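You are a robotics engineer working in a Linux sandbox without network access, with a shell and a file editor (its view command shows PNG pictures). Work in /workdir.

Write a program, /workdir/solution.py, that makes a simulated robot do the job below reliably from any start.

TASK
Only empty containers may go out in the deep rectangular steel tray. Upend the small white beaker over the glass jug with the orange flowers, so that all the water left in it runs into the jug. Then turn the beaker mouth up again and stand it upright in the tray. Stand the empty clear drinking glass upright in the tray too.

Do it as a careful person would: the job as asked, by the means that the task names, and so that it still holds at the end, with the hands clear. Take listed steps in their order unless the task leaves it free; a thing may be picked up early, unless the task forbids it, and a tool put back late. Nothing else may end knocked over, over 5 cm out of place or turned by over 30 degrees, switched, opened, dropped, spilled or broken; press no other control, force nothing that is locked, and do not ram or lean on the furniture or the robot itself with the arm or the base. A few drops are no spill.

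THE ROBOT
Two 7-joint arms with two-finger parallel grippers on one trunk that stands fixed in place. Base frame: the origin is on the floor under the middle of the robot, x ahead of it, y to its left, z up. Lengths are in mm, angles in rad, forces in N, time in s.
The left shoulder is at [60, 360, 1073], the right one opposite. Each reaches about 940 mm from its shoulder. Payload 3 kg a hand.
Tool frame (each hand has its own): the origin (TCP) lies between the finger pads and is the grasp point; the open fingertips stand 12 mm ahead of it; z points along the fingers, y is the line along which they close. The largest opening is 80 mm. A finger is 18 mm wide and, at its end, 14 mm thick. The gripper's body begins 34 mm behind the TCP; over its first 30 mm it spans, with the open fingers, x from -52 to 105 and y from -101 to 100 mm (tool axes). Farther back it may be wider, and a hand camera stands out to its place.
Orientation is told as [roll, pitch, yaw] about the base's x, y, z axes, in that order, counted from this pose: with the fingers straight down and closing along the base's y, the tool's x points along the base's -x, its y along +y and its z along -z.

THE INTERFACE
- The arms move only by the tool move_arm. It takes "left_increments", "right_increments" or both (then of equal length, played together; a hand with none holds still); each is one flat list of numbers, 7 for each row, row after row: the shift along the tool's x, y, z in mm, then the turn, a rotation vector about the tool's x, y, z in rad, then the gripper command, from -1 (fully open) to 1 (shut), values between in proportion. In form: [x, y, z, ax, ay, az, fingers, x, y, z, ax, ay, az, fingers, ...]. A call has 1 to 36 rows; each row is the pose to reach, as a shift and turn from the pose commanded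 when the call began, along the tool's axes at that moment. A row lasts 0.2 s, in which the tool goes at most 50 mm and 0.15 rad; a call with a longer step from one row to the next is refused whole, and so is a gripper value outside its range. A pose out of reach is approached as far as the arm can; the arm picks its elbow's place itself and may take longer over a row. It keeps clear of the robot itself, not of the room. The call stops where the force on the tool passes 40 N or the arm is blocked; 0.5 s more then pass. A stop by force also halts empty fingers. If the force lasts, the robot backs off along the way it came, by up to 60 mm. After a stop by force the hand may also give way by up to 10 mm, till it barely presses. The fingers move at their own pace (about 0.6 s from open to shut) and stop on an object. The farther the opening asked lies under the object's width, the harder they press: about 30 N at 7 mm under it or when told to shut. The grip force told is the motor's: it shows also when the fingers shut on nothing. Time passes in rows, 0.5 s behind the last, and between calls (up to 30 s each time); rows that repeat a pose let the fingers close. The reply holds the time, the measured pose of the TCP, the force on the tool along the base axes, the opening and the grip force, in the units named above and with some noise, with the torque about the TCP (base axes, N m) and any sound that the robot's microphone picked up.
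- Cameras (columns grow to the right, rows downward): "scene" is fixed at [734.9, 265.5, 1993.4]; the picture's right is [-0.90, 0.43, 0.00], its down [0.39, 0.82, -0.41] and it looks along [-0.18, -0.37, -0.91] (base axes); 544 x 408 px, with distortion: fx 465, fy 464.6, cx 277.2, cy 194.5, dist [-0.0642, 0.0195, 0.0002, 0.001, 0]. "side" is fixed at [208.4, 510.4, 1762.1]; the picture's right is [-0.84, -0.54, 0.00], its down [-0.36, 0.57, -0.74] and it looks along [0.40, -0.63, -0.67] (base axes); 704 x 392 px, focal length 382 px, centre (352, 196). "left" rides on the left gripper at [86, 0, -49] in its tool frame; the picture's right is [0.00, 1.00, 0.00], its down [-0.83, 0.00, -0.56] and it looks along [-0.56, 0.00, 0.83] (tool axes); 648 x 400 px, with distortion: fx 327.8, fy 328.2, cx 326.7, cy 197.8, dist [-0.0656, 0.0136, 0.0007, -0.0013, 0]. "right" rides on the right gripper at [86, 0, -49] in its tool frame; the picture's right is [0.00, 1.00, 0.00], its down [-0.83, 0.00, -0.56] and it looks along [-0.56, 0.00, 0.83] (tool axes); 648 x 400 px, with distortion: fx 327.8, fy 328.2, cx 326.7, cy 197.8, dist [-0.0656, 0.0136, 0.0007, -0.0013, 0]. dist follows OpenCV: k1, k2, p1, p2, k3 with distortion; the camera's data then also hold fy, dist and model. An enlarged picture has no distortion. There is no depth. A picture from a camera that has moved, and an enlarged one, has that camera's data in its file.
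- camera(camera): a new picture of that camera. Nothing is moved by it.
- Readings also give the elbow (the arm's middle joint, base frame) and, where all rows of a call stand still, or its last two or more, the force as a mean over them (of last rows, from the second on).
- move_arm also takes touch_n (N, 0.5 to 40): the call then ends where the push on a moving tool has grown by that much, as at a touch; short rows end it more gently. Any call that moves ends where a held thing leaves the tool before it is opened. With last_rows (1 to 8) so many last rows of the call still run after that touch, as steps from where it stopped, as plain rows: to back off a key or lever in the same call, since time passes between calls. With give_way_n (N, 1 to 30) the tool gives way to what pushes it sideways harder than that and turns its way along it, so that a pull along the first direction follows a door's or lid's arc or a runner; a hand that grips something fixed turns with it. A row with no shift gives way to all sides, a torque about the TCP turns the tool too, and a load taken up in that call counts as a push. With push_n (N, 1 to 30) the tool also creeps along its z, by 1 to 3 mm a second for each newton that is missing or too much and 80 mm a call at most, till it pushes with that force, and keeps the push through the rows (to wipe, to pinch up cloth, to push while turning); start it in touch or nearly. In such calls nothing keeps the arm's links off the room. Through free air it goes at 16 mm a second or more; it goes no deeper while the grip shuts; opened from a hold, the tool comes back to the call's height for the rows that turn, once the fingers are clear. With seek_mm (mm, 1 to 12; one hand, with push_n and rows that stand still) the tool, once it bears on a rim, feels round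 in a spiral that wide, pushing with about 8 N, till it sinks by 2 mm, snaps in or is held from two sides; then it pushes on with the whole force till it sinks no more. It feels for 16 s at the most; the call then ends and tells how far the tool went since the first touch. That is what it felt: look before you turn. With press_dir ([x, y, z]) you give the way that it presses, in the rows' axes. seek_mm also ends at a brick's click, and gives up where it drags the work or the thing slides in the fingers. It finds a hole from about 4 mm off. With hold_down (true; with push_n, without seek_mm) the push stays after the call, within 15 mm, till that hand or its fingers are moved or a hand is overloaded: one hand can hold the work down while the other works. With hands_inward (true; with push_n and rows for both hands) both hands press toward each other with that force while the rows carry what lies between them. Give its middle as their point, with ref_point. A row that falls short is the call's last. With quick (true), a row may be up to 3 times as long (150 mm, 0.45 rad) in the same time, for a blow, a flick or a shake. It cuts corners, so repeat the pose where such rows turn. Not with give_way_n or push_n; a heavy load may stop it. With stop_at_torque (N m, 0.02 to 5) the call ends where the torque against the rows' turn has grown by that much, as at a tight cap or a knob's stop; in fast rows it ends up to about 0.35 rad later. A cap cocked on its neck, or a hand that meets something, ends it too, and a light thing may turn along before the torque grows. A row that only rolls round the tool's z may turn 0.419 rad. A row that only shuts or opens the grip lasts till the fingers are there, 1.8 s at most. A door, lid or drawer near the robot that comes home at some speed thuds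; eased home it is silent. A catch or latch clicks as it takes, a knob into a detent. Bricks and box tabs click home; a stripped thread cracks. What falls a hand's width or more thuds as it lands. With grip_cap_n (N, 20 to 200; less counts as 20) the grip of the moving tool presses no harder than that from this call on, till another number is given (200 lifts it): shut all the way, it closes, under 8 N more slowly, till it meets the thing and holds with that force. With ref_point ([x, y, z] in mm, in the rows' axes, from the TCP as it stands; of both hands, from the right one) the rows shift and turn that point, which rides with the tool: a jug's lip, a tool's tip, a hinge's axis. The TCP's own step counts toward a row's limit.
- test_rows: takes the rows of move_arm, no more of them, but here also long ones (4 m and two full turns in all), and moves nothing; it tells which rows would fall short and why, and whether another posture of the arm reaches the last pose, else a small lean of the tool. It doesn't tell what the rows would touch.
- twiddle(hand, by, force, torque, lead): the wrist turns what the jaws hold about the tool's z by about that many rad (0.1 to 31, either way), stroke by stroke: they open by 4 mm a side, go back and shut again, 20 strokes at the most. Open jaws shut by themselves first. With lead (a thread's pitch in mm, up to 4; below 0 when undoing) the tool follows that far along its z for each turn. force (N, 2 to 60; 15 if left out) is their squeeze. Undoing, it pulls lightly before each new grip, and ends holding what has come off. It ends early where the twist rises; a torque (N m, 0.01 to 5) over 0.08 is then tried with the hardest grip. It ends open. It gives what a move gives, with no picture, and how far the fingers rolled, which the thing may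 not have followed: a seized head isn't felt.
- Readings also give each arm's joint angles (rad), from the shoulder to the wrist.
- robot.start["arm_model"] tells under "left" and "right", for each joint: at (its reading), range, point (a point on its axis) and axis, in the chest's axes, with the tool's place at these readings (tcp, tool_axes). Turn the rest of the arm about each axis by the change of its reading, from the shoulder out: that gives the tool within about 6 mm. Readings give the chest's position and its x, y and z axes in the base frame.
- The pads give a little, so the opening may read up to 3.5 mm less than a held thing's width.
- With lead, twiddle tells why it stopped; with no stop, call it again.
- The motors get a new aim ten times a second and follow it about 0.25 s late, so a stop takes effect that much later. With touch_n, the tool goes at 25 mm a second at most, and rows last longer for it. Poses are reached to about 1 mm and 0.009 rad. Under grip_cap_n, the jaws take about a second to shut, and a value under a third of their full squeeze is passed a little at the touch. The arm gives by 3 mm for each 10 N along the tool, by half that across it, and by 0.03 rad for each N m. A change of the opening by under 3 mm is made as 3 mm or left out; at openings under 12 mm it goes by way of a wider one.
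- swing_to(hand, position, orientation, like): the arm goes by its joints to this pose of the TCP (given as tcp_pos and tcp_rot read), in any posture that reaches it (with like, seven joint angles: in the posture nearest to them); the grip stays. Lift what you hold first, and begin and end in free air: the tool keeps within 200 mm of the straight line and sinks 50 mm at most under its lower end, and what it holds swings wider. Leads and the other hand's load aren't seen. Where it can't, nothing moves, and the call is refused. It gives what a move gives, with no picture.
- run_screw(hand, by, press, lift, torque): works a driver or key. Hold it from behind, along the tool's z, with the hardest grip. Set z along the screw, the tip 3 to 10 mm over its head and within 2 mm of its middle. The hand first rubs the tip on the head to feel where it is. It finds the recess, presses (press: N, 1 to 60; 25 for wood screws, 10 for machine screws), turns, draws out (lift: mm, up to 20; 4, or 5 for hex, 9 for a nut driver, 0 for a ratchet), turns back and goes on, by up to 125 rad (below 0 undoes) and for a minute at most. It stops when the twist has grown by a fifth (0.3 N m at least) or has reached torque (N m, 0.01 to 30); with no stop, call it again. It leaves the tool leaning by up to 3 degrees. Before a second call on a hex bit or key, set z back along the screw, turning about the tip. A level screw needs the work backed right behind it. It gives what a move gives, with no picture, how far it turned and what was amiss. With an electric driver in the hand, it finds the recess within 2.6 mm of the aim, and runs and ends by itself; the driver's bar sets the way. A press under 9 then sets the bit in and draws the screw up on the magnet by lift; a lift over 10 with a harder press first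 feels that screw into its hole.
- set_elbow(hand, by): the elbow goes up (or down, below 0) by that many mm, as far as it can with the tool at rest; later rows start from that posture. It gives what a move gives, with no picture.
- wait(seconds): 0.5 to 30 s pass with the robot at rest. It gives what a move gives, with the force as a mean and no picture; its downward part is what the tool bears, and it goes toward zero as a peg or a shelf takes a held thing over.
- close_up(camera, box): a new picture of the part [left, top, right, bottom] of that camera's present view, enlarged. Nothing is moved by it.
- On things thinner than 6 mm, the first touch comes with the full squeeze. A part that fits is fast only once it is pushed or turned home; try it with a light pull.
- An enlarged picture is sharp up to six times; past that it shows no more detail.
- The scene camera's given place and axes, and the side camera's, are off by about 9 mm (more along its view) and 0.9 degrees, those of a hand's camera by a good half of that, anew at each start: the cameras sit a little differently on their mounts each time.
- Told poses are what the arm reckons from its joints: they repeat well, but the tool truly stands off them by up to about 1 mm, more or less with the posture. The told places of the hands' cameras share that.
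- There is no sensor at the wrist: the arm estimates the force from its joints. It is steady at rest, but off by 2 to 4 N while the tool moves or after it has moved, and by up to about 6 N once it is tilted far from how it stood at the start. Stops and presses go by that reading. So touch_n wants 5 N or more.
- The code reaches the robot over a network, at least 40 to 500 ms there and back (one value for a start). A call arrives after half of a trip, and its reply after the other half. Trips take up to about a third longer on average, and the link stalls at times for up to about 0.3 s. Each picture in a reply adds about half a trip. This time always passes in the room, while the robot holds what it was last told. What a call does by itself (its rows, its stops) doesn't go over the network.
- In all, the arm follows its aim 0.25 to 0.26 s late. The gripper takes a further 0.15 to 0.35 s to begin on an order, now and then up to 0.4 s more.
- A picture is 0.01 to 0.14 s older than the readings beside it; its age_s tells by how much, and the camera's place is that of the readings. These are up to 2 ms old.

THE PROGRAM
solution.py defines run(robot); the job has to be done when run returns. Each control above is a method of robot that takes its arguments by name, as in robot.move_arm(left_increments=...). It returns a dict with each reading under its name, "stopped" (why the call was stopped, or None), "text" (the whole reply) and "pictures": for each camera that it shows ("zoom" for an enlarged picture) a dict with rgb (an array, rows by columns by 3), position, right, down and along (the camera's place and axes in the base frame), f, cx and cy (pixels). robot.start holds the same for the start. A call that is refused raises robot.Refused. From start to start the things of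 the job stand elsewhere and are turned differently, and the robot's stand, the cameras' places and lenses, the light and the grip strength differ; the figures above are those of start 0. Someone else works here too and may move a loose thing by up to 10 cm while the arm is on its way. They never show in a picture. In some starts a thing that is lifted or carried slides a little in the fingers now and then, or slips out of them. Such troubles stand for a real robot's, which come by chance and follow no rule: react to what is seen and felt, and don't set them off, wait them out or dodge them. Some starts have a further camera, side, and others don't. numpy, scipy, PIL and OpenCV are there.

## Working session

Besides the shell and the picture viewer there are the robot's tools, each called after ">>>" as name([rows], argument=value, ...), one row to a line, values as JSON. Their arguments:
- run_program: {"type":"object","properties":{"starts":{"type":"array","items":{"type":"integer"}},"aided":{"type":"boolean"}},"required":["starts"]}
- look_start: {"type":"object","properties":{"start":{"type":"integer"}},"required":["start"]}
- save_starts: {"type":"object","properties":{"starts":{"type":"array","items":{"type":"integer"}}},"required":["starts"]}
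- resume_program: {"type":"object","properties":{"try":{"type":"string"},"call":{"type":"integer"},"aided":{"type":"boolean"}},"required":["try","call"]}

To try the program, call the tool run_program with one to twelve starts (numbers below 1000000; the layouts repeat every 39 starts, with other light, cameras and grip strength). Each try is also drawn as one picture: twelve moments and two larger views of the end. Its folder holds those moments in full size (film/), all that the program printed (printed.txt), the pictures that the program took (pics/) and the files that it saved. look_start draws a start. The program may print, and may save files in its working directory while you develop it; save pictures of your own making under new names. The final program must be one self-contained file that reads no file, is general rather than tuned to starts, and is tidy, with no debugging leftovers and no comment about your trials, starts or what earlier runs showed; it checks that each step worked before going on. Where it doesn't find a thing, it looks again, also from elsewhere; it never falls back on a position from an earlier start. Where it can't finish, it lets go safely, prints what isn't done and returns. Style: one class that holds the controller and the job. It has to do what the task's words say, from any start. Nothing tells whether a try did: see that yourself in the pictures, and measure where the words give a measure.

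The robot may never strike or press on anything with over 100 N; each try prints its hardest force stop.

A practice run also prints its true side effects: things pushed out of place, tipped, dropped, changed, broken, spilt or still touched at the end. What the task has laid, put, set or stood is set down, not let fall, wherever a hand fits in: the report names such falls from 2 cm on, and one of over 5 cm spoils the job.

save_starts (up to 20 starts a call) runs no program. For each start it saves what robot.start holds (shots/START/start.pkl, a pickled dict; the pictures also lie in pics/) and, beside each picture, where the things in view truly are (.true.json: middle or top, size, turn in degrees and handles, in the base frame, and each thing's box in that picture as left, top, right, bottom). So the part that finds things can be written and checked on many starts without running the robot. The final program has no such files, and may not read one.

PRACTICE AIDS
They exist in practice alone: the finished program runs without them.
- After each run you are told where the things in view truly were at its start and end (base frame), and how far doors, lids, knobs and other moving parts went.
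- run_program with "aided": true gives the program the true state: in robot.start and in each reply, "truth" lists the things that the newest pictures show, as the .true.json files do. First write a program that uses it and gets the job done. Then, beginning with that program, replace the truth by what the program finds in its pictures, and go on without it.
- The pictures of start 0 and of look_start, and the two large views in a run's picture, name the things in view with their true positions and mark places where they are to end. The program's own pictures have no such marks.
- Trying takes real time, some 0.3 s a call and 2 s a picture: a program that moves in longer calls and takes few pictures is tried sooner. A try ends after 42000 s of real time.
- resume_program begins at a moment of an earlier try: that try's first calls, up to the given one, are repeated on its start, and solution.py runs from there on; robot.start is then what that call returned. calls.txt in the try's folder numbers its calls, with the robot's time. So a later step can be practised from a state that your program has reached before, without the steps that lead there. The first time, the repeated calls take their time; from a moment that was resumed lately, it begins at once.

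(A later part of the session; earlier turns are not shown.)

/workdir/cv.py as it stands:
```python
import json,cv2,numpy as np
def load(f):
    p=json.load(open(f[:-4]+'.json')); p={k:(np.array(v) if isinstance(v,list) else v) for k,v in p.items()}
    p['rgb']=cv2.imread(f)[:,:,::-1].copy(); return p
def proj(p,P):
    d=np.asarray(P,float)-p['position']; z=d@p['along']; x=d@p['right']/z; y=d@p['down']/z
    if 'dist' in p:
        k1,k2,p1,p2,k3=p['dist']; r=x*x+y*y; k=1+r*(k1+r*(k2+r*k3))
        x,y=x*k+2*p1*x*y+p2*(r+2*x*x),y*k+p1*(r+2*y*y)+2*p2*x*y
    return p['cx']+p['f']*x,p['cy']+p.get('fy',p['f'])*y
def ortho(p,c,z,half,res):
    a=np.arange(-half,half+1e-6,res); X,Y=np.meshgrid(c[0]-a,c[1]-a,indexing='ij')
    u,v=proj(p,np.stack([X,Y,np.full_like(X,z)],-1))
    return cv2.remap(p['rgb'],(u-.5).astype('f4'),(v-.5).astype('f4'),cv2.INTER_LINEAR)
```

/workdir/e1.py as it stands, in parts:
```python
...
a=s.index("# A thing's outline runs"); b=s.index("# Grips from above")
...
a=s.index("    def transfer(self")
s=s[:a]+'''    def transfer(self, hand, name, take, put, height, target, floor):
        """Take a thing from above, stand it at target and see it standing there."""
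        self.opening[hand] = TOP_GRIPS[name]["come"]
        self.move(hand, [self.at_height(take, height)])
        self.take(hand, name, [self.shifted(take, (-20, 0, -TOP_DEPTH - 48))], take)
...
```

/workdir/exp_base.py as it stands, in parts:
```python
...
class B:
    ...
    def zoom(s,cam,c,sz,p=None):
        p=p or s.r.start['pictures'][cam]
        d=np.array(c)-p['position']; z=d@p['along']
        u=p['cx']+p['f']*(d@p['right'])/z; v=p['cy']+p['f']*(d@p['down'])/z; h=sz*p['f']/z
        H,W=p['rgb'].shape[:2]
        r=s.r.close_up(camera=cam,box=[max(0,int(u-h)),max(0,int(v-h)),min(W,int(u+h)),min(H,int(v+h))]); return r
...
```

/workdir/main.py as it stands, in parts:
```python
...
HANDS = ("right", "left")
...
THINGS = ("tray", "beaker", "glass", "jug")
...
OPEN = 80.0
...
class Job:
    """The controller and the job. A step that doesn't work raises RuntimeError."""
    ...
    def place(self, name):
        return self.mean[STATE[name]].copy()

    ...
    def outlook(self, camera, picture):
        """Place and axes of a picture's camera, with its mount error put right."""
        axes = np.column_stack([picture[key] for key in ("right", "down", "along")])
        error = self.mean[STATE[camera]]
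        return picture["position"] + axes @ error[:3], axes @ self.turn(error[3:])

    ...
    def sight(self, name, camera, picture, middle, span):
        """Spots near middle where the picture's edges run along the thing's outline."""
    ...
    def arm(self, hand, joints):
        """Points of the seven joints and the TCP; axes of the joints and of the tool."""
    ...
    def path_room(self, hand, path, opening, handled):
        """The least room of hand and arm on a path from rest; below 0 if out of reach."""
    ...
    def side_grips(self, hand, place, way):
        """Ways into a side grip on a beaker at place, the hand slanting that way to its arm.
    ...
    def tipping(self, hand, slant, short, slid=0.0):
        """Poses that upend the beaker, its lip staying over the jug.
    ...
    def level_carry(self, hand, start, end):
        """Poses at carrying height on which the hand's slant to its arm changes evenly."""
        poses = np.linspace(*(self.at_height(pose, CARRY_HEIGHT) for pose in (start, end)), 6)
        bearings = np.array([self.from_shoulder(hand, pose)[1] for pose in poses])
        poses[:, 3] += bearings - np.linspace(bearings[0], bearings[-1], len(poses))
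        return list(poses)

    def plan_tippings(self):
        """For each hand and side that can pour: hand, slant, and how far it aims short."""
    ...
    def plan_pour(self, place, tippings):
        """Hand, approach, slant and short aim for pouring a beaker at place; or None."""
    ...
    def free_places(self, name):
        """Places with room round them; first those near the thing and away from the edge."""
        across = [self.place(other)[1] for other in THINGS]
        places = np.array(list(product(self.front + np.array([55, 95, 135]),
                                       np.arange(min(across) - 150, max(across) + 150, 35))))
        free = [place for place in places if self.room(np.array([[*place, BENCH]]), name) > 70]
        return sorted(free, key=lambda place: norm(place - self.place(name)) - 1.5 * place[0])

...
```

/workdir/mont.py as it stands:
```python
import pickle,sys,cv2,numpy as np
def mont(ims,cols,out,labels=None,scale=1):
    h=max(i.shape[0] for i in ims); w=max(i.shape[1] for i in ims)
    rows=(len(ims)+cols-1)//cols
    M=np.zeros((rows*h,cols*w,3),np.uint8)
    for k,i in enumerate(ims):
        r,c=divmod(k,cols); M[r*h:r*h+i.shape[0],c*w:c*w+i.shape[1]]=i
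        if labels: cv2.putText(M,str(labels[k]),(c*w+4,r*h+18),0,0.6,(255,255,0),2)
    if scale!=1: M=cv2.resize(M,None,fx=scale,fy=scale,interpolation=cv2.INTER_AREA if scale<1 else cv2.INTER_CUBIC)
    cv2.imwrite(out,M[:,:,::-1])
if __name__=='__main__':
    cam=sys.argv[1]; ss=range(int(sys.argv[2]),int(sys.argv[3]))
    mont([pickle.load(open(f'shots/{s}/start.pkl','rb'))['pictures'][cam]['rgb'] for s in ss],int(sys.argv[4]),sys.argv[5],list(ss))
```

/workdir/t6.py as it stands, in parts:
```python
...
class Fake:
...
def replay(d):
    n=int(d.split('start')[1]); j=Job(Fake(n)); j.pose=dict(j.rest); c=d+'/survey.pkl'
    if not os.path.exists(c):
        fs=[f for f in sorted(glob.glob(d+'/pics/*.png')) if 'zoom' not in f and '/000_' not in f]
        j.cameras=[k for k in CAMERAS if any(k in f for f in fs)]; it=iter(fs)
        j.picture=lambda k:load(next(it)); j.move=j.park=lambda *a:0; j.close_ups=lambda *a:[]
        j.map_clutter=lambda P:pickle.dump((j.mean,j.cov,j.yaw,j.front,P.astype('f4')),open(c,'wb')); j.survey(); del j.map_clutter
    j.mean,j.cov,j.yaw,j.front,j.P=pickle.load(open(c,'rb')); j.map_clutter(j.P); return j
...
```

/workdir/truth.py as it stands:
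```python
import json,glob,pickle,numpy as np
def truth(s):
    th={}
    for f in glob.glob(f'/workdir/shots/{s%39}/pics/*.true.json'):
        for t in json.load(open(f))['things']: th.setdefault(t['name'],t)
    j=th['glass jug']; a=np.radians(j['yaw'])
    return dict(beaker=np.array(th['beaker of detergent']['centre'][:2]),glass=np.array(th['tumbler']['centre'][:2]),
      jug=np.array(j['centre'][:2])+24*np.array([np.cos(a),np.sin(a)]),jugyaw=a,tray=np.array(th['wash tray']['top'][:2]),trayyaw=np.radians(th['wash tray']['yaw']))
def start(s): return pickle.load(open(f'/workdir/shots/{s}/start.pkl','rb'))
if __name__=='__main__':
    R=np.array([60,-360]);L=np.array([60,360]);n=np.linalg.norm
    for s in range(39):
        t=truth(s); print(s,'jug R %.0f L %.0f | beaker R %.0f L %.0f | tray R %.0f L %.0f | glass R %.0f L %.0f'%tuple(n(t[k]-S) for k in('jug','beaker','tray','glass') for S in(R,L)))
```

```bash
cd /workdir && cp main.py main_v17.py && cat ed.py t3.py t6.py rep.py emp.py slide.py lg.sh; ls runs | tail -30
```

```text
def ed(*pairs,f='/workdir/main.py'):
    s=open(f).read()
    for a,b in zip(pairs[::2],pairs[1::2]):
        assert s.count(a)==1,(s.count(a),a)
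        s=s.replace(a,b)
    open(f,'w').write(s)
def fn(name,new,f='/workdir/main.py'):
    import re
    s=open(f).read(); a=s.index('    def %s('%name); m=re.search(r'\n\n(    def |    @|    # ---|\ndef )',s[a:])
    open(f,'w').write(s[:a]+new.strip('\n')+s[a+m.start():])
import sys,time,glob,json
exec(open('main.py').read())
from truth import truth,start
np.set_printoptions(precision=2,suppress=True,linewidth=200)
class Fake:
    Refused=KeyError
    def __init__(s,n): s.start=start(n)
    def test_rows(s,**k): return {'text':'ok'}
def setup(n,move=None):
    j=Job(Fake(n)); t=truth(n)
    for k in THINGS: j.mean[STATE[k]]=t[k]; j.yaw[k]=t['trayyaw'] if k=='tray' else 0
    for k in THINGS: j.front=min(j.front,t[k][0]-abs(j.heading(j.yaw[k]))@SHAPES[k]['core']-SHAPES[k]['rim'])
    j.clutter=cKDTree(np.array([[2000,0,0.]])); j.pose=dict(j.rest); j.log=[]
    for f in sorted(glob.glob('runs/*/clutter.npy')):
        if int(f[5:8])>12 and int(f.split('start')[1].split('/')[0])%39==n: j.clutter=cKDTree(np.load(f))
    def tr(h,name,a,b,z,target,floor):
        j.log.append('%s %s z%d r%d>%d rm %s %s%s'%(name[0],h[0],z-BENCH,j.from_shoulder(h,a)[0],j.from_shoulder(h,b)[0],int(min(j.hand_room(a,TOP_GRIPS[name]['come'],name))),int(min(j.hand_room(b,TOP_GRIPS[name]['leave'],name))),'' if floor>BENCH else ' STAGE'+str(target.round())))
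        j.mean[STATE[name]]=target; j.floor[name]=floor
    j.transfer=tr
    return j
def swing_low(j,h,p):
    q0=j.postures(h,[j.rest[h]])[-1][1]; q1=j.postures(h,[p])[-1][1]; lo=[]
    for q in np.linspace(q0,q1,15):
        P,A=j.arm(h,q); lo.append((P[7]+j.hull@A[7:])[:,2].min())
    return min(lo)
def play(j):
    try:
        T=j.plan_tippings()
        h,ap,sl,sh=j.prepare('beaker',lambda p:j.plan_pour(p,T)); j.log.append('POUR %s d%.2f sl%.2f sh%d low%d'%(h[0],ap[-1][3]-j.from_shoulder(h,ap[-1])[1],sl,sh,swing_low(j,h,ap[0])))
        j.stow('beaker','glass')
    except RuntimeError as e: j.log.append('FAIL '+str(e))
if __name__=='__main__':
  for n in range(39):
    j=setup(n); t0=time.time(); play(j); print(n,*j.log,'%.0fs'%(time.time()-t0),sep='|',flush=True)
import sys,glob,pickle,os
exec(open('main.py').read())
from truth import truth,start
from cv import load
np.set_printoptions(precision=2,suppress=True,linewidth=200)
class Fake:
    Refused=KeyError
    def __init__(s,n): s.start=start(n%39)
    def test_rows(s,**k): return {'text':'ok'}
def replay(d):
    n=int(d.split('start')[1]); j=Job(Fake(n)); j.pose=dict(j.rest); c=d+'/survey.pkl'
    if not os.path.exists(c):
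        fs=[f for f in sorted(glob.glob(d+'/pics/*.png')) if 'zoom' not in f and '/000_' not in f]
        j.cameras=[k for k in CAMERAS if any(k in f for f in fs)]; it=iter(fs)
        j.picture=lambda k:load(next(it)); j.move=j.park=lambda *a:0; j.close_ups=lambda *a:[]
        j.map_clutter=lambda P:pickle.dump((j.mean,j.cov,j.yaw,j.front,P.astype('f4')),open(c,'wb')); j.survey(); del j.map_clutter
    j.mean,j.cov,j.yaw,j.front,j.P=pickle.load(open(c,'rb')); j.map_clutter(j.P); return j
def draw(j):
    P=j.clutter.data; H=np.zeros((110,170))
    np.maximum.at(H,(((P[:,0]-200)/8).astype(int).clip(0,109),((P[:,1]+800)/8).astype(int).clip(0,169)),P[:,2]-940)
    im=cv2.resize(cv2.applyColorMap(H.astype('u1'),cv2.COLORMAP_TURBO)[:,:,::-1],None,fx=2,fy=2,interpolation=0); px=lambda p:(int((p[1]+800)/4),int((p[0]-200)/4))
    for k,r in (('beaker',29),('glass',40),('jug',60)): cv2.circle(im,px(j.place(k)),r//4,(255,255,255))
    cv2.polylines(im,[np.array([px(j.place('tray')+[z.real,z.imag]) for z in np.array([119+84j,119-84j,-119-84j,-119+84j])*np.exp(1j*j.yaw['tray'])])],1,(255,255,255)); return im
import sys,glob,re
for d in sorted(glob.glob(f'runs/{int(sys.argv[1]):03d}_*'),key=lambda d:int(d.split('start')[1])):
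    T=open(d+'/printed.txt').read(); L=T.splitlines(); s=int(d.split('start')[1]); o=[]
    chk={}
    for l in L:
        m=re.match(r'\s+CHK (\w+) ([\d.]+) cams ([\d.]+)',l)
        if m: chk.setdefault(m[1],[]).append(m[2]+'/'+m[3][:3])
        if l.startswith('POUR'): o.append('pour '+l[7]+re.sub(r'.*\]\), ','',l)[:-1])
        if l.startswith('TRANSFER') and '940.0)' in l: o.append('stage' if not l.endswith('None') else '-')
        if l.startswith(('Trouble','Not done','Traceback','  REFUSED')) or 'Error' in l: o.append('\n     '+l[:170])
        if l.startswith(('Done','RIGHTING','  ELBOW')): o.append(l.split()[0])
    low={}
    for n,v in re.findall(r'BEL (\w+) sup ([\d.]+)',T): low[n]=min(low.get(n,9),float(v))
    q3=max([abs(float(m.split()[2])) for m in re.findall(r' q \[(.*?)\]',T)],default=0)
    print(s,f'({s%39})','T%d S%d'%(T.count('TEST'),T.count('SURVEY')),'q3 %.1f el%d'%(q3,min([int(b) for a,b in re.findall(r' el(-?\d+),(\d+)',T) if int(a)>200])),*[k[0]+','.join(v) for k,v in chk.items() if k=='jug' or len(v)>1],*o)
import sys,glob,json,cv2,numpy as np
from mont import mont
ims=[];lab=[]
for d in sorted(sum((glob.glob(f'runs/{int(r):03d}_*') for r in sys.argv[1:]),[]),key=lambda d:int(d.split('start')[1])):
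    fs=[]
    for f in sorted(glob.glob(d+'/pics/*zoom.json')):
        p=json.load(open(f))
        if 1160<p['position'][2]<1200 and abs(p['along'][2]+.745)<.03: fs.append(f[:-4]+'png')
    for f,t in zip((fs[0],fs[-1]) if fs else (),('before','after')):
        im=cv2.imread(f)[:,:,::-1]; h,w=im.shape[:2]; r=int(h*.33)
        ims.append(cv2.resize(im[h//2-r:h//2+r,w//2-r:w//2+r],(170,170),interpolation=cv2.INTER_AREA)); lab.append(d.split('start')[1]+' '+t)
mont(ims,8,'v/a.png',lab)
import sys,re,glob
for d in sorted(sum((glob.glob(f'runs/{int(r):03d}_*') for r in sys.argv[1:]),[])):
    M=[(float(m[1].split()[2]),float(m[1].split()[4]),float(m[2]),float(m[3]),m[0]) for m in re.findall(r'mv \d+ (\w) \[(.*?)\].* F \[.*?, .*?, (.*?)\] w ([\d.]+)',open(d+'/printed.txt').read())]
    o=[];cur=[]
    for m in M:
        if 1<m[3]<12 or 48<m[3]<60: cur.append(m)
        elif cur:
            k='G' if cur[0][3]<12 else 'B' if cur[0][1]>1 else 'S'
            o.append('%s %.1f>%.1f z%.0f'%(k,cur[0][3],cur[min(1,len(cur)-1)][3],cur[-1][0])); cur=[]
    print(d[5:].replace('_start',':'),*o,sep=' | ')
#!/bin/bash
# lg.sh run start pattern before after
grep -m${6:-1} -B$4 -A$5 -E "$3" runs/$(printf %03d $1)_start$2/printed.txt | sed -e 's/  */ /g' -e "s/\[('left_mean.*//" -e 's/ose now lies.*//' | cut -c1-${W:-200}; echo ----
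010_start9
011_start10
012_start22
013_start23
014_start23
015_start23
016_start43
016_start46
016_start55
016_start58
016_start59
016_start61
016_start62
016_start66
016_start67
016_start71
016_start75
016_start76
017_start105
017_start106
017_start40
017_start41
017_start42
017_start45
017_start47
017_start50
017_start51
017_start52
017_start54
017_start94
```

```bash
cd /workdir && W=170 ./lg.sh 17 42 "no hand has" 14 2; W=170 ./lg.sh 17 106 "Trouble" 10 1; python slide.py 16 17
```

```text
 CHK beaker 11.50 cams 3.00 [ 631.69 -277.88]
BEL beaker sup 8.59 [ 631.86 -277.75] err [nan nan] yaw 0
 gs glass 11 [(6.28, 553, 280), (1.01, 897, -112), (0.99, 903, -12)]
 CHK glass 9.31 cams 3.00 [554.31 280.61]
BEL glass sup 6.28 [553.99 280.72] err [nan nan] yaw 0
 gs jug 11 [(5.65, 840, 119), (1.6, 603, -615), (1.0, 937, -76)]
 CHK jug 7.86 cams 2.85 [839.74 120.06]
BEL jug sup 5.65 [840.04 119.98] err [nan nan] yaw 0
SURVEY None
TIP [('right', 0.3, 6), ('left', -0.4, 0)]
TRANSFER ('beaker', array([ 631.97, -277.31]), array([636.28, 377.69]), 940.0) None
TRANSFER ('beaker', array([ 631.97, -277.31]), array([636.28, 412.69]), 940.0) None
TRANSFER ('beaker', array([ 631.97, -277.31]), array([596.28, 412.69]), 940.0) None
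TRANSFER ('beaker', array([ 631.97, -277.31]), array([556.28, 412.69]), 940.0) None
Trouble: no hand has a free way with the beaker.
 mv 109 r [ 350. -370. 1360. 0.35 1.57 0. ] e0.4 q [ 0.15 -0.69 -0.1 1.94 -0.07 1.89 -0.29] el-76,1368 F [0.4, -1.1, -0.3] w 80.1 
 mv 110 r [ 350. -300. 1360. 0.35 1.57 0. ] e0.9 q [ 0.17 -0.68 0.02 1.94 0.01 1.88 -0.16] el-72,1371 F [0.8, -2.1, -0.1] w 80.1 
----
 gs beaker le, [(1.0, 559, 513)]
BEL beaker sup 1.00 [559.3 513.58] err [nan nan] yaw 0
 mv 134 l [ 523.82 546.57 1003.37 -0.75 0.25 -3.14] e0.6 q [-0.72 0.07 -0.03 2.43 1.48 1.32 0.66] el137,1382 F [-2.7, 2.0, 0.0] w 80.0 
 mv 136 l [556.46 516.21 991.99 -0.75 0.25 -3.14] e1.6 q [-0.66 0.11 0.02 2.41 1.56 1.26 0.64] el154,1378 F [-1.5, 2.7, 0.7] w 80.0 
 mv 138 l [556.46 516.21 991.99 -0.75 0.25 -3.14] e1.3 q [-0.66 0.11 0.02 2.41 1.56 1.26 0.64] el153,1378 F [-1.3, 2.8, 0.6] w 54.2 
 mv 145 l [ 852.67 149.33 1260. -0.69 0.25 -3.14] e1.2 q [-0.1 0.47 0.49 1.39 1.27 0.29 1.57] el272,1321 F [-0.2, 3.1, -0.4] w 54.2 
 swing mv 146 l [ 852.67 149.33 1260. -0.69 0.25 -3.14] e0.7 q [0.24 0.44 0.02 1.37 1.48 0.41 1.55] el262,1324 F [0.1, 2.5, -0.3] w 54.2 
 gs jug sc, [(0.31, 914, 132), (0.3, 906, 226), (0.24, 910, 90)]
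 gs jug sc,ri, [(0.31, 914, 132), (0.3, 906, 226), (0.24, 910, 90)]
 gs jug sc,ri,le, [(0.92, 882, 124), (0.63, 882, 102), (0.33, 909, 225)]
Trouble: the jug is not seen where it was expected.
 mv 152 l [ 556.46 516.21 1260. -0.75 0.25 -3.14] e2.0 q [-0.23 -0.31 -0.36 2.23 1.31 1.22 1.27] el30,1397 F [0.1, 1.9, 1.0] w 53.4 
----
016:43 | B 55.0>55.0 z992 | S 54.0>54.0 z992 | B 54.4>54.4 z996 | G 4.8>4.6 z1016
016:46 | S 54.3>54.3 z993 | B 55.4>55.4 z996 | G 4.2>4.0 z1016
016:55 | S 54.5>54.5 z992 | B 55.1>55.1 z995 | G 4.3>4.1 z1017
016:58 | B 54.7>54.7 z992 | S 54.7>54.7 z992 | B 54.7>54.7 z995 | G 4.1>4.1 z1015
016:59 | S 54.3>54.3 z992 | B 55.4>55.4 z997 | G 3.8>3.5 z1015
016:61 | S 54.2>54.2 z993 | B 54.6>54.6 z996 | G 3.5>3.5 z1017
016:62 | B 54.7>54.7 z992 | S 54.3>54.3 z992 | B 54.3>54.3 z996 | G 4.9>4.9 z1017
016:66 | S 54.6>54.6 z992 | B 55.2>55.2 z996 | G 4.7>4.7 z1017
016:67 | B 55.1>55.1 z992 | S 54.0>54.0 z984 | B 55.6>55.6 z996 | G 4.9>4.6 z1017
016:71 | B 55.4>55.4 z992 | S 54.7>54.4 z988 | B 54.7>54.7 z996 | G 5.0>5.0 z1016
016:75 | S 54.5>54.5 z991 | B 55.4>55.4 z996 | G 4.9>4.6 z1016
016:76 | S 54.5>54.5 z992 | B 55.1>55.1 z996 | G 4.9>4.9 z1017
017:105 | S 54.8>54.8 z993 | B 55.2>55.2 z995 | G 5.1>4.8 z1017
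017:106 | B 55.1>56.2 z1001 | S 54.2>54.2 z988 | S 53.8>53.8 z993 | S 53.8>53.2 z984 | S 53.8>53.0 z984 | S 53.7>52.1 z984
017:40 | S 54.4>54.4 z992 | B 55.4>55.4 z996 | G 4.6>4.5 z1017
017:41 | S 54.6>54.6 z992 | B 55.2>55.2 z996 | G 5.0>4.8 z1017
017:42 | S 54.6>54.9 z987 | B 55.2>55.2 z996 | G 4.8>4.2 z1033
017:45 | S 54.3>54.6 z988 | B 55.4>55.4 z996 | G 4.9>4.7 z1017
017:47 | S 54.5>54.1 z984 | B 55.3>55.7 z999 | G 4.9>4.8 z1017
017:50 | S 54.0>53.4 z984 | B 54.9>54.9 z996 | G 4.5>4.2 z1018
017:51 | S 54.1>54.4 z995 | B 54.1>54.7 z1000 | G 4.4>4.4 z1017
017:52 | S 54.0>54.0 z992 | B 55.4>55.4 z995 | G 5.0>5.0 z1015
017:54 | S 53.8>53.8 z992 | B 54.3>54.3 z996 | G 4.6>4.4 z1018
017:94 | S 54.7>54.7 z984 | B 55.4>55.4 z996 | G 4.3>3.2 z1105 | G 5.4>4.3 z1040 | G 4.3>4.0 z1017
```

```bash
cd /workdir && cat > t7.py <<'E'
exec(open('t6.py').read())
j=replay('runs/017_start42')
print({k:(j.place(k),j.yaw[k]) for k in THINGS}, j.front)
T=j.plan_tippings(); print(T)
for hand,slant,short in T:
    print(hand,slant)
    for merit,ap in j.side_grips(hand,j.place('beaker'),np.sign(slant)):
        tp=j.tipping(hand,slant,short)
        c=j.level_carry(hand,ap[-1],tp[0])
        print('%.1f'%merit,ap[-1],j.path_room(hand,ap,OPEN,'beaker'),j.path_room(hand,ap+c,OPEN,'beaker'),j.path_room(hand,ap+c+tp[1:],OPEN,'beaker'))
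for p in j.free_places('beaker'):
    pl=j.plan_pour(p,T)
    print(p,pl and (pl[0],pl[2:]))
E
python t7.py; grep -E "^(TIP|POUR|TRANSFER|BEL (jug|beaker|tray))" runs/017_start42/printed.txt | cut -c1-200 | head -30
```

```text
{'tray': (array([624.2 ,   6.48]), np.float64(-0.15707960457423406)), 'beaker': (array([ 631.97, -277.31]), np.float64(0.0)), 'glass': (array([553.97, 280.54]), np.float64(0.0)), 'jug': (array([840.04, 119.98]), np.float64(0.0))} 501.2791573760708
[('right', 0.3, 6), ('left', -0.4, 0)]
right 0.3
31.2 [ 628.39 -278.8   991.99    0.39    0.25    3.14] 16.82593081320431 16.82593081320431 11.797230292228118
32.8 [ 628.56 -279.15  991.99    0.49    0.25    3.14] 16.824389407812305 16.824389407812305 11.797230292228118
34.2 [ 628.76 -279.48  991.99    0.59    0.25    3.14] 16.82161171724715 16.82161171724715 11.797230292228118
34.2 [ 628.99 -279.79  991.99    0.69    0.25    3.14] 16.81794608549012 16.81794608549012 11.797230292228118
32.8 [ 629.25 -280.07  991.99    0.79    0.25    3.14] 16.813635652103017 16.813635652103017 11.797230292228118
31.2 [ 629.54 -280.33  991.99    0.89    0.25    3.14] 16.80785248798361 16.80785248798361 11.797230292228118
19.2 [ 629.86 -280.56  991.99    0.99    0.25    3.14] 16.807763281152916 16.807763281152916 11.797230292228118
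left -0.4
[ 636.28 -287.31] ('right', (0.3, 6))
[ 636.28 -252.31] ('right', (0.3, 6))
[ 636.28 -322.31] ('right', (0.3, 6))
[ 636.28 -217.31] ('right', (0.3, 6))
[ 636.28 -357.31] ('right', (0.3, 6))
[ 636.28 -182.31] ('right', (0.3, 6))
[ 596.28 -287.31] ('right', (0.3, 6))
[ 596.28 -252.31] ('right', (0.3, 6))
[ 636.28 -392.31] ('right', (0.3, 6))
[ 596.28 -322.31] ('right', (0.3, 6))
[ 596.28 -217.31] ('right', (0.3, 6))
[ 596.28 -357.31] ('right', (0.3, 6))
[ 636.28 -427.31] None
[ 596.28 -182.31] ('right', (0.3, 6))
[ 596.28 -392.31] ('right', (0.3, 6))
[ 596.28 -147.31] ('right', (0.3, 6))
[ 556.28 -287.31] ('right', (0.3, 6))
[ 556.28 -252.31] ('right', (0.3, 6))
[ 556.28 -322.31] ('right', (0.3, 6))
[ 596.28 -427.31] None
[ 556.28 -217.31] ('right', (0.3, 6))
[ 556.28 -357.31] ('right', (0.3, 6))
[ 556.28 -182.31] ('right', (0.3, 6))
[ 556.28 -392.31] ('right', (0.3, 6))
[ 556.28 -147.31] ('right', (0.3, 6))
[ 556.28 -427.31] ('right', (0.3, 6))
[636.28 167.69] None
[636.28 202.69] None
[596.28 167.69] None
[636.28 377.69] ('left', (-0.4, 0))
[636.28 412.69] ('left', (-0.4, 0))
[596.28 412.69] ('left', (-0.4, 0))
[556.28 412.69] ('left', (-0.4, 0))
BEL tray sup 9.58 [625.24   6.02] err [nan nan] yaw -9
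BEL beaker sup 8.59 [ 631.86 -277.75] err [nan nan] yaw 0
BEL jug sup 5.65 [840.04 119.98] err [nan nan] yaw 0
TIP [('right', 0.3, 6), ('left', -0.4, 0)]
TRANSFER ('beaker', array([ 631.97, -277.31]), array([636.28, 377.69]), 940.0) None
TRANSFER ('beaker', array([ 631.97, -277.31]), array([636.28, 412.69]), 940.0) None
TRANSFER ('beaker', array([ 631.97, -277.31]), array([596.28, 412.69]), 940.0) None
TRANSFER ('beaker', array([ 631.97, -277.31]), array([556.28, 412.69]), 940.0) None
BEL tray sup 8.52 [624.18   5.55] err [nan nan] yaw -9
BEL beaker sup 7.84 [ 632.57 -277.22] err [nan nan] yaw 0
BEL jug sup 5.56 [839.58 119.74] err [nan nan] yaw 0
TIP [('right', 0.3, 6), ('left', -0.4, 0)]
POUR ('right', array([ 629.29, -279.39,  991.99,    0.59,    0.25,    3.14]), (0.3, 6))
BEL beaker sup 0.99 [ 631.51 -277.6 ] err [nan nan] yaw 0
BEL beaker sup 1.00 [ 631.07 -277.4 ] err [nan nan] yaw 0
BEL jug sup 1.26 [839.63 119.51] err [nan nan] yaw 0
BEL beaker sup 0.99 [ 629.78 -278.69] err [nan nan] yaw 0
BEL tray sup 2.68 [624.11   5.68] err [nan nan] yaw -9
BEL beaker sup 2.81 [ 630.22 -278.07] err [nan nan] yaw 0
BEL jug sup 1.89 [839.29 120.02] err [nan nan] yaw 0
TRANSFER ('beaker', array([ 630.31, -277.99]), array([572.74,  13.8 ]), 944.0) ('right', array([ 630.31, -277.99,  992.  ,    0.14,    1.57,    0.  ]), array([572.74,  13.8 , 996.  ,   0.43,   1.57,  
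BEL beaker sup 1.00 [ 630.44 -277.84] err [nan nan] yaw 0
BEL tray sup 0.61 [625.47   5.91] err [nan nan] yaw -9
BEL beaker sup 1.00 [572.92  13.98] err [nan nan] yaw 0
BEL tray sup 2.67 [624.51   6.38] err [nan nan] yaw -9
BEL beaker sup 2.87 [573.07  14.39] err [nan nan] yaw 0
BEL jug sup 2.00 [839.02 120.14] err [nan nan] yaw 0
TRANSFER ('glass', array([553.76, 280.15]), array([667.91,  -0.54]), 944.0) ('left', array([ 547.86,  243.63, 1009.  ,   -0.16,    1.57,    0.  ]), array([ 638.14,  -22.5 , 1013.  ,   -0.94,    1.57, 
BEL tray sup 0.63 [628.22   5.4 ] err [nan nan] yaw -9
BEL tray sup 2.58 [626.36   5.82] err [nan nan] yaw -9
```

```bash
cd /workdir && grep -c TEST runs/017_start42/printed.txt; grep -n TEST runs/017_start42/printed.txt | head -5 | cut -c1-330; grep -c test_rows runs/017_start42/calls.txt; sed -n 30,60p runs/017_start42/calls.txt | cut -c1-150; python - <<'E'
import pickle,glob
from truth import start
import numpy as np
s=start(3); print(s['chest position'], s['arm_model']['right']['point'][0])
E
head -5 runs/017_start42/printed.txt | cut -c1-200; ls shots | tr '\n' ' '
```

```text
0
11
30 78.3 s close_up
31 78.5 s close_up
32 83.0 s close_up
33 83.3 s close_up
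34 83.5 s close_up
35 87.4 s close_up
36 87.7 s close_up
37 87.9 s close_up
38 93.8 s test_rows
39 94.3 s test_rows
40 102.6 s test_rows
41 103.8 s test_rows
42 105.4 s test_rows
43 106.7 s test_rows
44 108.9 s move_arm
45 109.1 s camera
46 110.2 s move_arm
47 110.3 s camera
48 111.6 s move_arm
49 111.8 s camera
50 115.9 s move_arm
51 116.1 s camera
52 119.9 s move_arm
53 120.1 s camera
54 125.5 s swing_to
55 126.7 s move_arm
56 126.9 s camera
57 128.0 s move_arm
58 128.2 s camera
59 129.3 s move_arm
60 129.5 s camera
[0.1, -0.1, 1073.0] [60.0, -360.0, 0.0]
  swing  mv 2 r [ 300.   -330.   1430.      0.2     1.57    0.  ] e1.4 q [ 0.12 -0.68  0.    1.72  0.    2.1  -0.08] el-73,1371 F [0.0, -3.1, -0.8] w 80.1   
  swing  mv 5 l [ 300.    330.   1430.     -0.2     1.57   -0.  ] e1.2 q [ 0.12 -0.68  0.    1.71  0.    2.1  -0.08] el-73,1371 F [0.4, 0.0, -0.6] w 80.1   
  mv 6 r [ 300.   -400.   1430.      0.2     1.57    0.  ] e1.3 q [ 0.12 -0.69 -0.12  1.71 -0.09  2.11 -0.22] el-75,1369 F [-1.0, -1.6, -1.6] w 80.1   
  mv 8 r [ 300.   -330.   1430.      0.2     1.57    0.  ] e1.0 q [ 0.12 -0.68  0.    1.72  0.    2.1  -0.08] el-74,1370 F [0.3, 0.0, -1.7] w 80.1   
  mv 10 r [ 370.   -330.   1430.      0.2     1.57    0.  ] e0.8 q [ 0.12 -0.5  -0.01  1.6  -0.01  2.04 -0.1 ] el-20,1390 F [0.0, -0.6, -1.5] w 80.1   
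0 1 10 11 12 13 14 15 16 17 18 19 2 20 21 22 23 24 25 26 27 28 29 3 30 31 32 33 34 35 36 37 38 39 4 5 6 7 8 9 
```

>>> save_starts(starts=[42,105])

```text
shots/42: start.pkl, pics/000_scene.true.json, pics/000_right.true.json, pics/000_left.true.json, pics/000_side.true.json
shots/105: start.pkl, pics/000_scene.true.json, pics/000_right.true.json, pics/000_left.true.json, pics/000_side.true.json
```

```bash
cd /workdir && sed -i 's/s.start=start(n%39)/s.start=start(n if os.path.exists(f"shots\/{n}") else n%39)/' t6.py && python t7.py | head -14; python - <<'E'
from truth import start
import numpy as np
np.set_printoptions(precision=2,suppress=True,linewidth=200)
exec(open('/workdir/main.py').read())
class F: pass
for n in (3,42,27,105,0,1,2):
    f=F(); f.start=start(n); j=Job(f)
    print(n,[j.arm(h,np.array([0.2,0.5,0,0.62,1.4,.4,1.5]))[0][7] for h in HANDS], f.start['arm_model']['right']['range'][3])
E
```

```text
{'tray': (array([624.2 ,   6.48]), np.float64(-0.15707960457423406)), 'beaker': (array([ 631.97, -277.31]), np.float64(0.0)), 'glass': (array([553.97, 280.54]), np.float64(0.0)), 'jug': (array([840.04, 119.98]), np.float64(0.0))} 501.2791573760708
[('right', 0.3, 6), ('left', -0.4, 0)]
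right 0.3
31.2 [ 628.39 -278.8   991.99    0.39    0.25    3.14] 16.72887478572534 16.72887478572534 -1
32.8 [ 628.56 -279.15  991.99    0.49    0.25    3.14] 16.727338994232355 16.727338994232355 -1
34.2 [ 628.76 -279.48  991.99    0.59    0.25    3.14] 16.724563681624886 16.724563681624886 -1
34.2 [ 628.99 -279.79  991.99    0.69    0.25    3.14] 16.72089900464357 16.72089900464357 -1
32.8 [ 629.25 -280.07  991.99    0.79    0.25    3.14] 16.716593213950887 16.716593213950887 -1
31.2 [ 629.54 -280.33  991.99    0.89    0.25    3.14] 16.71080197161143 16.71080197161143 -1
19.2 [ 629.86 -280.56  991.99    0.99    0.25    3.14] 16.71071311777564 16.71071311777564 -1
left -0.4
[ 636.28 -287.31] None
[ 636.28 -252.31] None
[ 636.28 -322.31] None
3 [array([ 781.59, -214.2 , 1650.31]), array([ 781.54,  214.15, 1650.36])] [0.10472, 3.03687]
42 [array([ 781.45, -214.24, 1650.44]), array([ 781.32,  213.95, 1650.37])] [0.10472, 3.03687]
27 [array([ 781.4 , -214.24, 1650.56]), array([ 781.51,  214.12, 1650.47])] [0.10472, 3.03687]
105 [array([ 781.37, -214.07, 1650.44]), array([ 781.46,  214.18, 1650.22])] [0.10472, 3.03687]
0 [array([ 781.27, -214.16, 1650.56]), array([ 781.29,  214.17, 1650.52])] [0.10472, 3.03687]
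1 [array([ 781.29, -214.09, 1650.18]), array([ 781.36,  214.33, 1650.38])] [0.10472, 3.03687]
2 [array([ 781.59, -213.94, 1650.39]), array([ 781.46,  214.25, 1650.43])] [0.10472, 3.03687]
```

```bash
cd /workdir && python - <<'E'
import glob,re
for d in sorted(glob.glob('runs/01[67]_*')):
    L=open(d+'/printed.txt').read().splitlines()
    i=[k for k,l in enumerate(L) if l.startswith('POUR')][0]
    o=[]
    for l in L[i:]:
        if 'gs jug' in l: o.append(re.sub(r'\s+',' ',l)[8:])
        elif o: o.append(l[:18] if l.startswith('BEL') else 'HIDDEN'); break
    print(d[5:],o[-2][:90],o[-1])
E
```

```text
016_start43 sc, [(1.0, 882, 73), (0.22, 961, 156), (0.2, 869, -28)] BEL jug sup 0.91 [
016_start46 sc, [(0.7, 760, 27), (0.57, 722, 42), (0.41, 790, 122)] BEL jug sup 0.68 [
016_start55 sc,si,ri,le, [(1.32, 744, 91), (0.64, 775, -15), (0.56, 763, 100)] BEL jug sup 1.31 [
016_start58 sc,si, [(1.33, 919, 37), (1.0, 1014, -10), (0.53, 968, 7)] BEL jug sup 1.23 [
016_start59 sc,si, [(1.22, 834, 9), (1.0, 858, -21), (0.49, 785, 25)] BEL jug sup 1.02 [
016_start61 sc, [(0.79, 937, 94), (0.68, 924, 111), (0.35, 854, 31)] BEL jug sup 0.66 [
016_start62 sc, [(1.0, 813, 29), (0.78, 819, 53), (0.38, 810, -45)] BEL jug sup 0.99 [
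016_start66 sc,si, [(1.28, 829, -41), (0.88, 809, -27), (0.84, 888, -83)] BEL jug sup 1.26 [
016_start67 sc,si, [(0.81, 862, 125), (0.28, 931, 62), (0.25, 941, 182)] BEL jug sup 0.72 [
016_start71 sc,si, [(1.0, 999, 64), (0.99, 903, 189), (0.92, 895, 88)] BEL jug sup 0.85 [
016_start75 sc, [(0.71, 639, -133), (0.32, 638, -194), (0.29, 666, -116)] BEL jug sup 0.69 [
016_start76 sc, [(1.0, 971, 1), (0.93, 867, 140), (0.8, 881, 92)] BEL jug sup 0.79 [
017_start105 sc, [(0.83, 819, 0), (0.75, 827, -42), (0.38, 834, -132)] BEL jug sup 0.73 [
017_start106 sc,ri,le, [(0.92, 882, 124), (0.63, 882, 102), (0.33, 909, 225)] HIDDEN
017_start40 sc, [(0.61, 871, 40), (0.58, 823, 54), (0.39, 934, -31)] BEL jug sup 0.60 [
017_start41 sc, [(0.95, 883, -27), (0.17, 779, -59), (0.17, 806, -77)] BEL jug sup 0.62 [
017_start42 sc,ri,le, [(1.27, 839, 119), (0.63, 853, 103), (0.59, 768, 50)] BEL jug sup 1.26 [
017_start45 sc, [(0.74, 832, -8), (0.74, 810, 28), (0.53, 910, -108)] BEL jug sup 0.72 [
017_start47 sc, [(1.0, 856, 10), (0.75, 854, 52), (0.42, 861, -82)] BEL jug sup 0.99 [
017_start50 sc, [(0.97, 848, 80), (0.37, 871, -1), (0.33, 857, -18)] BEL jug sup 0.82 [
017_start51 sc,ri,le, [(0.66, 917, 9), (0.58, 888, -9), (0.41, 843, -2)] BEL jug sup 0.57 [
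017_start52 sc,ri,le, [(0.62, 858, 26), (0.56, 881, 14), (0.48, 798, -39)] BEL jug sup 0.61 [
017_start54 sc, [(0.68, 956, -86), (0.67, 871, -6), (0.54, 828, 8)] BEL jug sup 0.62 [
017_start94 sc,ri,le, [(0.67, 742, 93), (0.63, 764, 90), (0.45, 649, 62)] BEL jug sup 0.65 [
```

```bash
cd /workdir && python - <<'E'
import glob,re,numpy as np
n=0
for d in sorted(glob.glob('runs/0*_*')):
    try: T=open(d+'/printed.txt').read()
    except: continue
    last={};o=[]
    for m in re.finditer(r'BEL (\w+) sup ([\d.]+) \[(.*?)\]',T):
        p=np.array(m[3].split(),float)
        if m[1] in last and 12<np.linalg.norm(p-last[m[1]])<125: o.append((m[1],(p-last[m[1]]).round().tolist()))
        last[m[1]]=p
    n+=bool(last)
    if o: print(d,o)
print(n)
E
ls runs/017_start106/pics | head -80 | tr '\n' ' '
```

```text
runs/010_start19 [('beaker', [-64.0, -46.0]), ('beaker', [39.0, -86.0])]
runs/010_start28 [('glass', [56.0, 22.0])]
runs/010_start36 [('beaker', [-34.0, -77.0])]
runs/016_start43 [('beaker', [-58.0, 44.0])]
runs/016_start58 [('beaker', [-28.0, -115.0])]
runs/016_start66 [('beaker', [58.0, -51.0])]
runs/016_start67 [('beaker', [15.0, 85.0])]
runs/016_start71 [('beaker', [-71.0, 31.0])]
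runs/016_start76 [('beaker', [68.0, 36.0])]
runs/017_start94 [('glass', [14.0, -16.0]), ('tray', [-14.0, -96.0]), ('beaker', [-14.0, -95.0]), ('glass', [13.0, -80.0])]
39
000_left.json 000_left.png 000_right.json 000_right.png 000_scene.json 000_scene.png 000_side.json 000_side.png 005_right.json 005_right.png 007_right.json 007_right.png 009_right.json 009_right.png 012_right.json 012_right.png 014_right.json 014_right.png 018_left.json 018_left.png 020_left.json 020_left.png 022_left.json 022_left.png 025_left.json 025_left.png 027_left.json 027_left.png 030_scene.json 030_scene.png 031_zoom.json 031_zoom.png 033_zoom.json 033_zoom.png 034_zoom.json 034_zoom.png 035_zoom.json 035_zoom.png 037_zoom.json 037_zoom.png 038_zoom.json 038_zoom.png 039_zoom.json 039_zoom.png 041_zoom.json 041_zoom.png 042_zoom.json 042_zoom.png 043_zoom.json 043_zoom.png 045_zoom.json 045_zoom.png 053_zoom.json 053_zoom.png 067_zoom.json 067_zoom.png 074_zoom.json 074_zoom.png 077_zoom.json 077_zoom.png 084_zoom.json 084_zoom.png 085_zoom.json 085_zoom.png 086_zoom.json 086_zoom.png 095_zoom.json 095_zoom.png 096_zoom.json 096_zoom.png 097_zoom.json 097_zoom.png 098_zoom.json 098_zoom.png 099_zoom.json 099_zoom.png 100_zoom.json 100_zoom.png 101_zoom.json 101_zoom.png 
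```

```bash
cd /workdir && cat cv.py | head -30; cat runs/017_start106/pics/045_zoom.json | head -c 600; cat > t8.py <<'E'
exec(open('t6.py').read())
import json,re
R=[]
for d in sorted(glob.glob('runs/01[67]_*')):
    n=int(d.split('start')[1]); j=Job(Fake(n)); T=open(d+'/printed.txt').read()
    jug=np.array(re.findall(r'BEL jug sup [\d.]+ \[(.*?)\]',T)[-1].split(),float); done=set()
    for f in sorted(glob.glob(d+'/pics/*zoom.json')):
        p=json.load(open(f))
        if not 1470<p['position'][2]<1490: continue
        p=load(f[:-4]+'png'); h,w=p['rgb'].shape[:2]; cam='left' if p['position'][1]>0 else 'right'
        o,A=j.outlook(cam,p); x,y,z=(np.r_[jug,1106]-o)@A; u,v=p['cx']+p['f']*x/z,p['cy']+p['f']*y/z
        half=w/2/p['f']*z
        if abs(u-w/2)<.12*w and 0<v<.62*h and 160<half<195 and cam not in done:
            done.add(cam); s=j.sight('jug',cam,p,jug,(125,125))['spots']
            t=max([a for a,b,c in s if norm(b[:2]-jug)<28],default=0); r=max([a for a,b,c in s if norm(b[:2]-jug)>=28],default=0)
            R.append((norm(jug-o[:2]),n,cam,t,r,v/p['f']*z))
for r in sorted(R): print('%d %d %s true %.2f rival %.2f v%d'%r)
E
python t8.py
```

```text
import json,cv2,numpy as np
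def load(f):
    p=json.load(open(f[:-4]+'.json')); p={k:(np.array(v) if isinstance(v,list) else v) for k,v in p.items()}
    p['rgb']=cv2.imread(f)[:,:,::-1].copy(); return p
def proj(p,P):
    d=np.asarray(P,float)-p['position']; z=d@p['along']; x=d@p['right']/z; y=d@p['down']/z
    if 'dist' in p:
        k1,k2,p1,p2,k3=p['dist']; r=x*x+y*y; k=1+r*(k1+r*(k2+r*k3))
        x,y=x*k+2*p1*x*y+p2*(r+2*x*x),y*k+p1*(r+2*y*y)+2*p2*x*y
    return p['cx']+p['f']*x,p['cy']+p.get('fy',p['f'])*y
def ortho(p,c,z,half,res):
    a=np.arange(-half,half+1e-6,res); X,Y=np.meshgrid(c[0]-a,c[1]-a,indexing='ij')
    u,v=proj(p,np.stack([X,Y,np.full_like(X,z)],-1))
    return cv2.remap(p['rgb'],(u-.5).astype('f4'),(v-.5).astype('f4'),cv2.INTER_LINEAR)
{"position": [597.4, 329.3, 2032.0], "right": [-0.9962, -0.087, 0.0], "down": [-0.0861, 0.9857, -0.1446], "along": [0.0126, -0.144, -0.9895], "f": 1983.0, "cx": 813.7, "cy": 395.1, "age_s": 0.096}585 94 left true 0.63 rival 0.45 v98
586 55 left true 0.69 rival 0.60 v89
629 46 left true 0.75 rival 0.36 v99
640 75 left true 0.19 rival 0.23 v95
658 46 right true 0.08 rival 0.21 v98
662 42 left true 1.00 rival 0.58 v99
676 62 left true 0.55 rival 0.32 v98
682 66 right true 0.00 rival 0.51 v107
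686 94 right true 0.00 rival 0.17 v85
686 55 right true 0.00 rival 0.19 v103
```

```bash
cd /workdir && python - <<'E'
import json,glob,cv2
from mont import mont
for t in json.load(open('shots/105/pics/000_scene.true.json')): print({k:v for k,v in t.items() if k in('name','centre','top','size','yaw')})
fs=[f for f in sorted(glob.glob('runs/017_start105/pics/*.png')) if 'zoom' not in f and '/000_' not in f][:11]
mont([cv2.resize(cv2.imread(f)[:,:,::-1],(432,267),interpolation=cv2.INTER_AREA) for f in fs],3,'v/a.png',[f[-13:] for f in fs])
E
```

```text
Traceback (most recent call last):
  File "<stdin>", line 3, in <module>
AttributeError: 'str' object has no attribute 'items'
```

View /workdir/v/a.png

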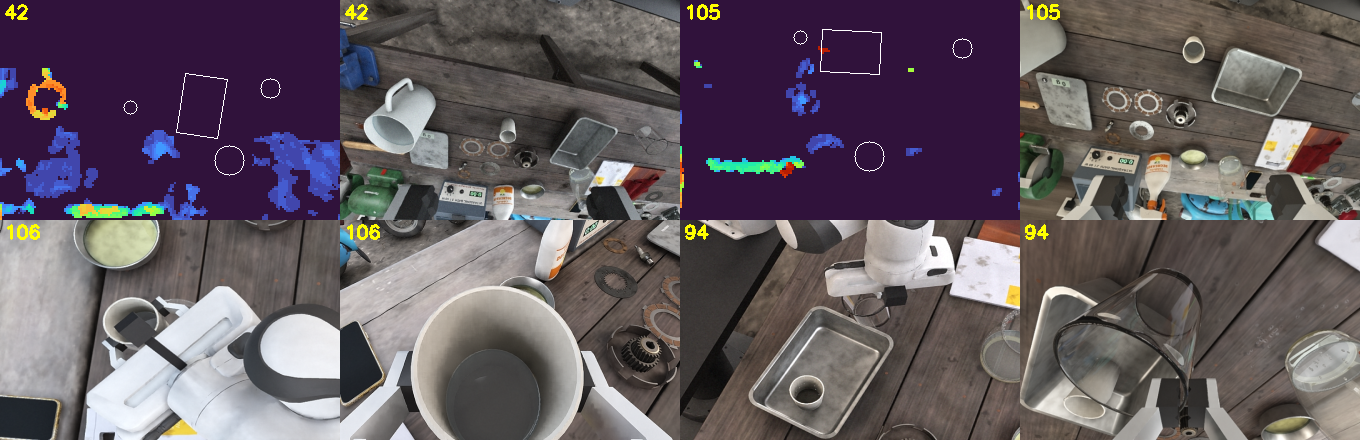

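```bash
cd /workdir && cat truth.py; cat > t9.py <<'E'
exec(open('t6.py').read())
import json
for n in range(39):
    T={}
    for f in glob.glob(f'shots/{n}/pics/*.true.json'):
        J=json.load(open(f))
        for t in (J if isinstance(J,list) else [v for v in J.values() if isinstance(v,list)][0]): T[t['name']]=t
    if n==0: print({k:v.get('size') for k,v in T.items()})
    t=truth(n); P=[(k,v.get('centre',v.get('top'))) for k,v in T.items() if 'pitcher' in k or 'jug' in k and k!='glass jug']
    print(n,P,'beaker',np.round(t['beaker']),'glass',np.round(t['glass']))
E
python t9.py | cut -c1-700
```

```text
import json,glob,pickle,numpy as np
def truth(s):
    th={}
    for f in glob.glob(f'/workdir/shots/{s%39}/pics/*.true.json'):
        for t in json.load(open(f))['things']: th.setdefault(t['name'],t)
    j=th['glass jug']; a=np.radians(j['yaw'])
    return dict(beaker=np.array(th['beaker of detergent']['centre'][:2]),glass=np.array(th['tumbler']['centre'][:2]),
      jug=np.array(j['centre'][:2])+24*np.array([np.cos(a),np.sin(a)]),jugyaw=a,tray=np.array(th['wash tray']['top'][:2]),trayyaw=np.radians(th['wash tray']['yaw']))
def start(s): return pickle.load(open(f'/workdir/shots/{s}/start.pkl','rb'))
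if __name__=='__main__':
    R=np.array([60,-360]);L=np.array([60,360]);n=np.linalg.norm
    for s in range(39):
        t=truth(s); print(s,'jug R %.0f L %.0f | beaker R %.0f L %.0f | tray R %.0f L %.0f | glass R %.0f L %.0f'%tuple(n(t[k]-S) for k in('jug','beaker','tray','glass') for S in(R,L)))
{'beaker of detergent': [58.0, 57.0, 75.0], 'glass jug': [167.0, 119.0, 166.0], 'wash tray': [208.0, 138.0], 'tumbler': [80.0, 78.0, 92.0]}
0 [] beaker [ 513. -121.] glass [723.  78.]
1 [] beaker [ 529. -200.] glass [589. 355.]
2 [] beaker [ 551. -336.] glass [688. 321.]
3 [] beaker [ 632. -277.] glass [555. 280.]
4 [] beaker [ 576. -209.] glass [590. 329.]
5 [] beaker [ 562. -405.] glass [572. 276.]
6 [] beaker [ 493. -241.] glass [434. 245.]
7 [] beaker [ 488. -368.] glass [534. 371.]
8 [] beaker [ 498. -159.] glass [590. 410.]
9 [] beaker [ 534. -327.] glass [517. 251.]
10 [] beaker [ 540. -101.] glass [558. 120.]
11 [] beaker [ 665. -355.] glass [563. 343.]
12 [] beaker [ 634. -303.] glass [638. 358.]
13 [] beaker [ 574. -278.] glass [486. 197.]
14 [] beaker [ 347. -156.] glass [350.  65.]
15 [] beaker [ 550. -248.] glass [477. 291.]
16 [] beaker [ 370. -279.] glass [457. 219.]
17 [] beaker [ 587. -142.] glass [527. 375.]
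18 [] beaker [ 553. -451.] glass [559. 330.]
19 [] beaker [ 675. -214.] glass [553. 310.]
20 [] beaker [ 367. -318.] glass [469. 164.]
21 [] beaker [ 502. -401.] glass [506. 218.]
22 [] beaker [ 449. -368.] glass [457. 364.]
23 [] beaker [690. -19.] glass [621. 316.]
24 [] beaker [ 480. -247.] glass [598. 253.]
25 [] beaker [ 542. -225.] glass [511. 474.]
26 [] beaker [ 603. -374.] glass [648. 313.]
27 [] beaker [ 350. -318.] glass [392. 331.]
28 [] beaker [737.  36.] glass [505. 394.]
29 [] beaker [ 648. -393.] glass [506. 289.]
30 [] beaker [ 693. -386.] glass [605. 413.]
31 [] beaker [ 500. -401.] glass [480. 233.]
32 [] beaker [ 612. -103.] glass [531. 369.]
33 [] beaker [ 514. -307.] glass [489. 143.]
34 [] beaker [ 512. -134.] glass [453. 358.]
35 [] beaker [ 515. -284.] glass [573. 265.]
36 [] beaker [ 357. -271.] glass [317. 165.]
37 [] beaker [478. -44.] glass [512. 443.]
38 [] beaker [524. -35.] glass [598. 411.]
```

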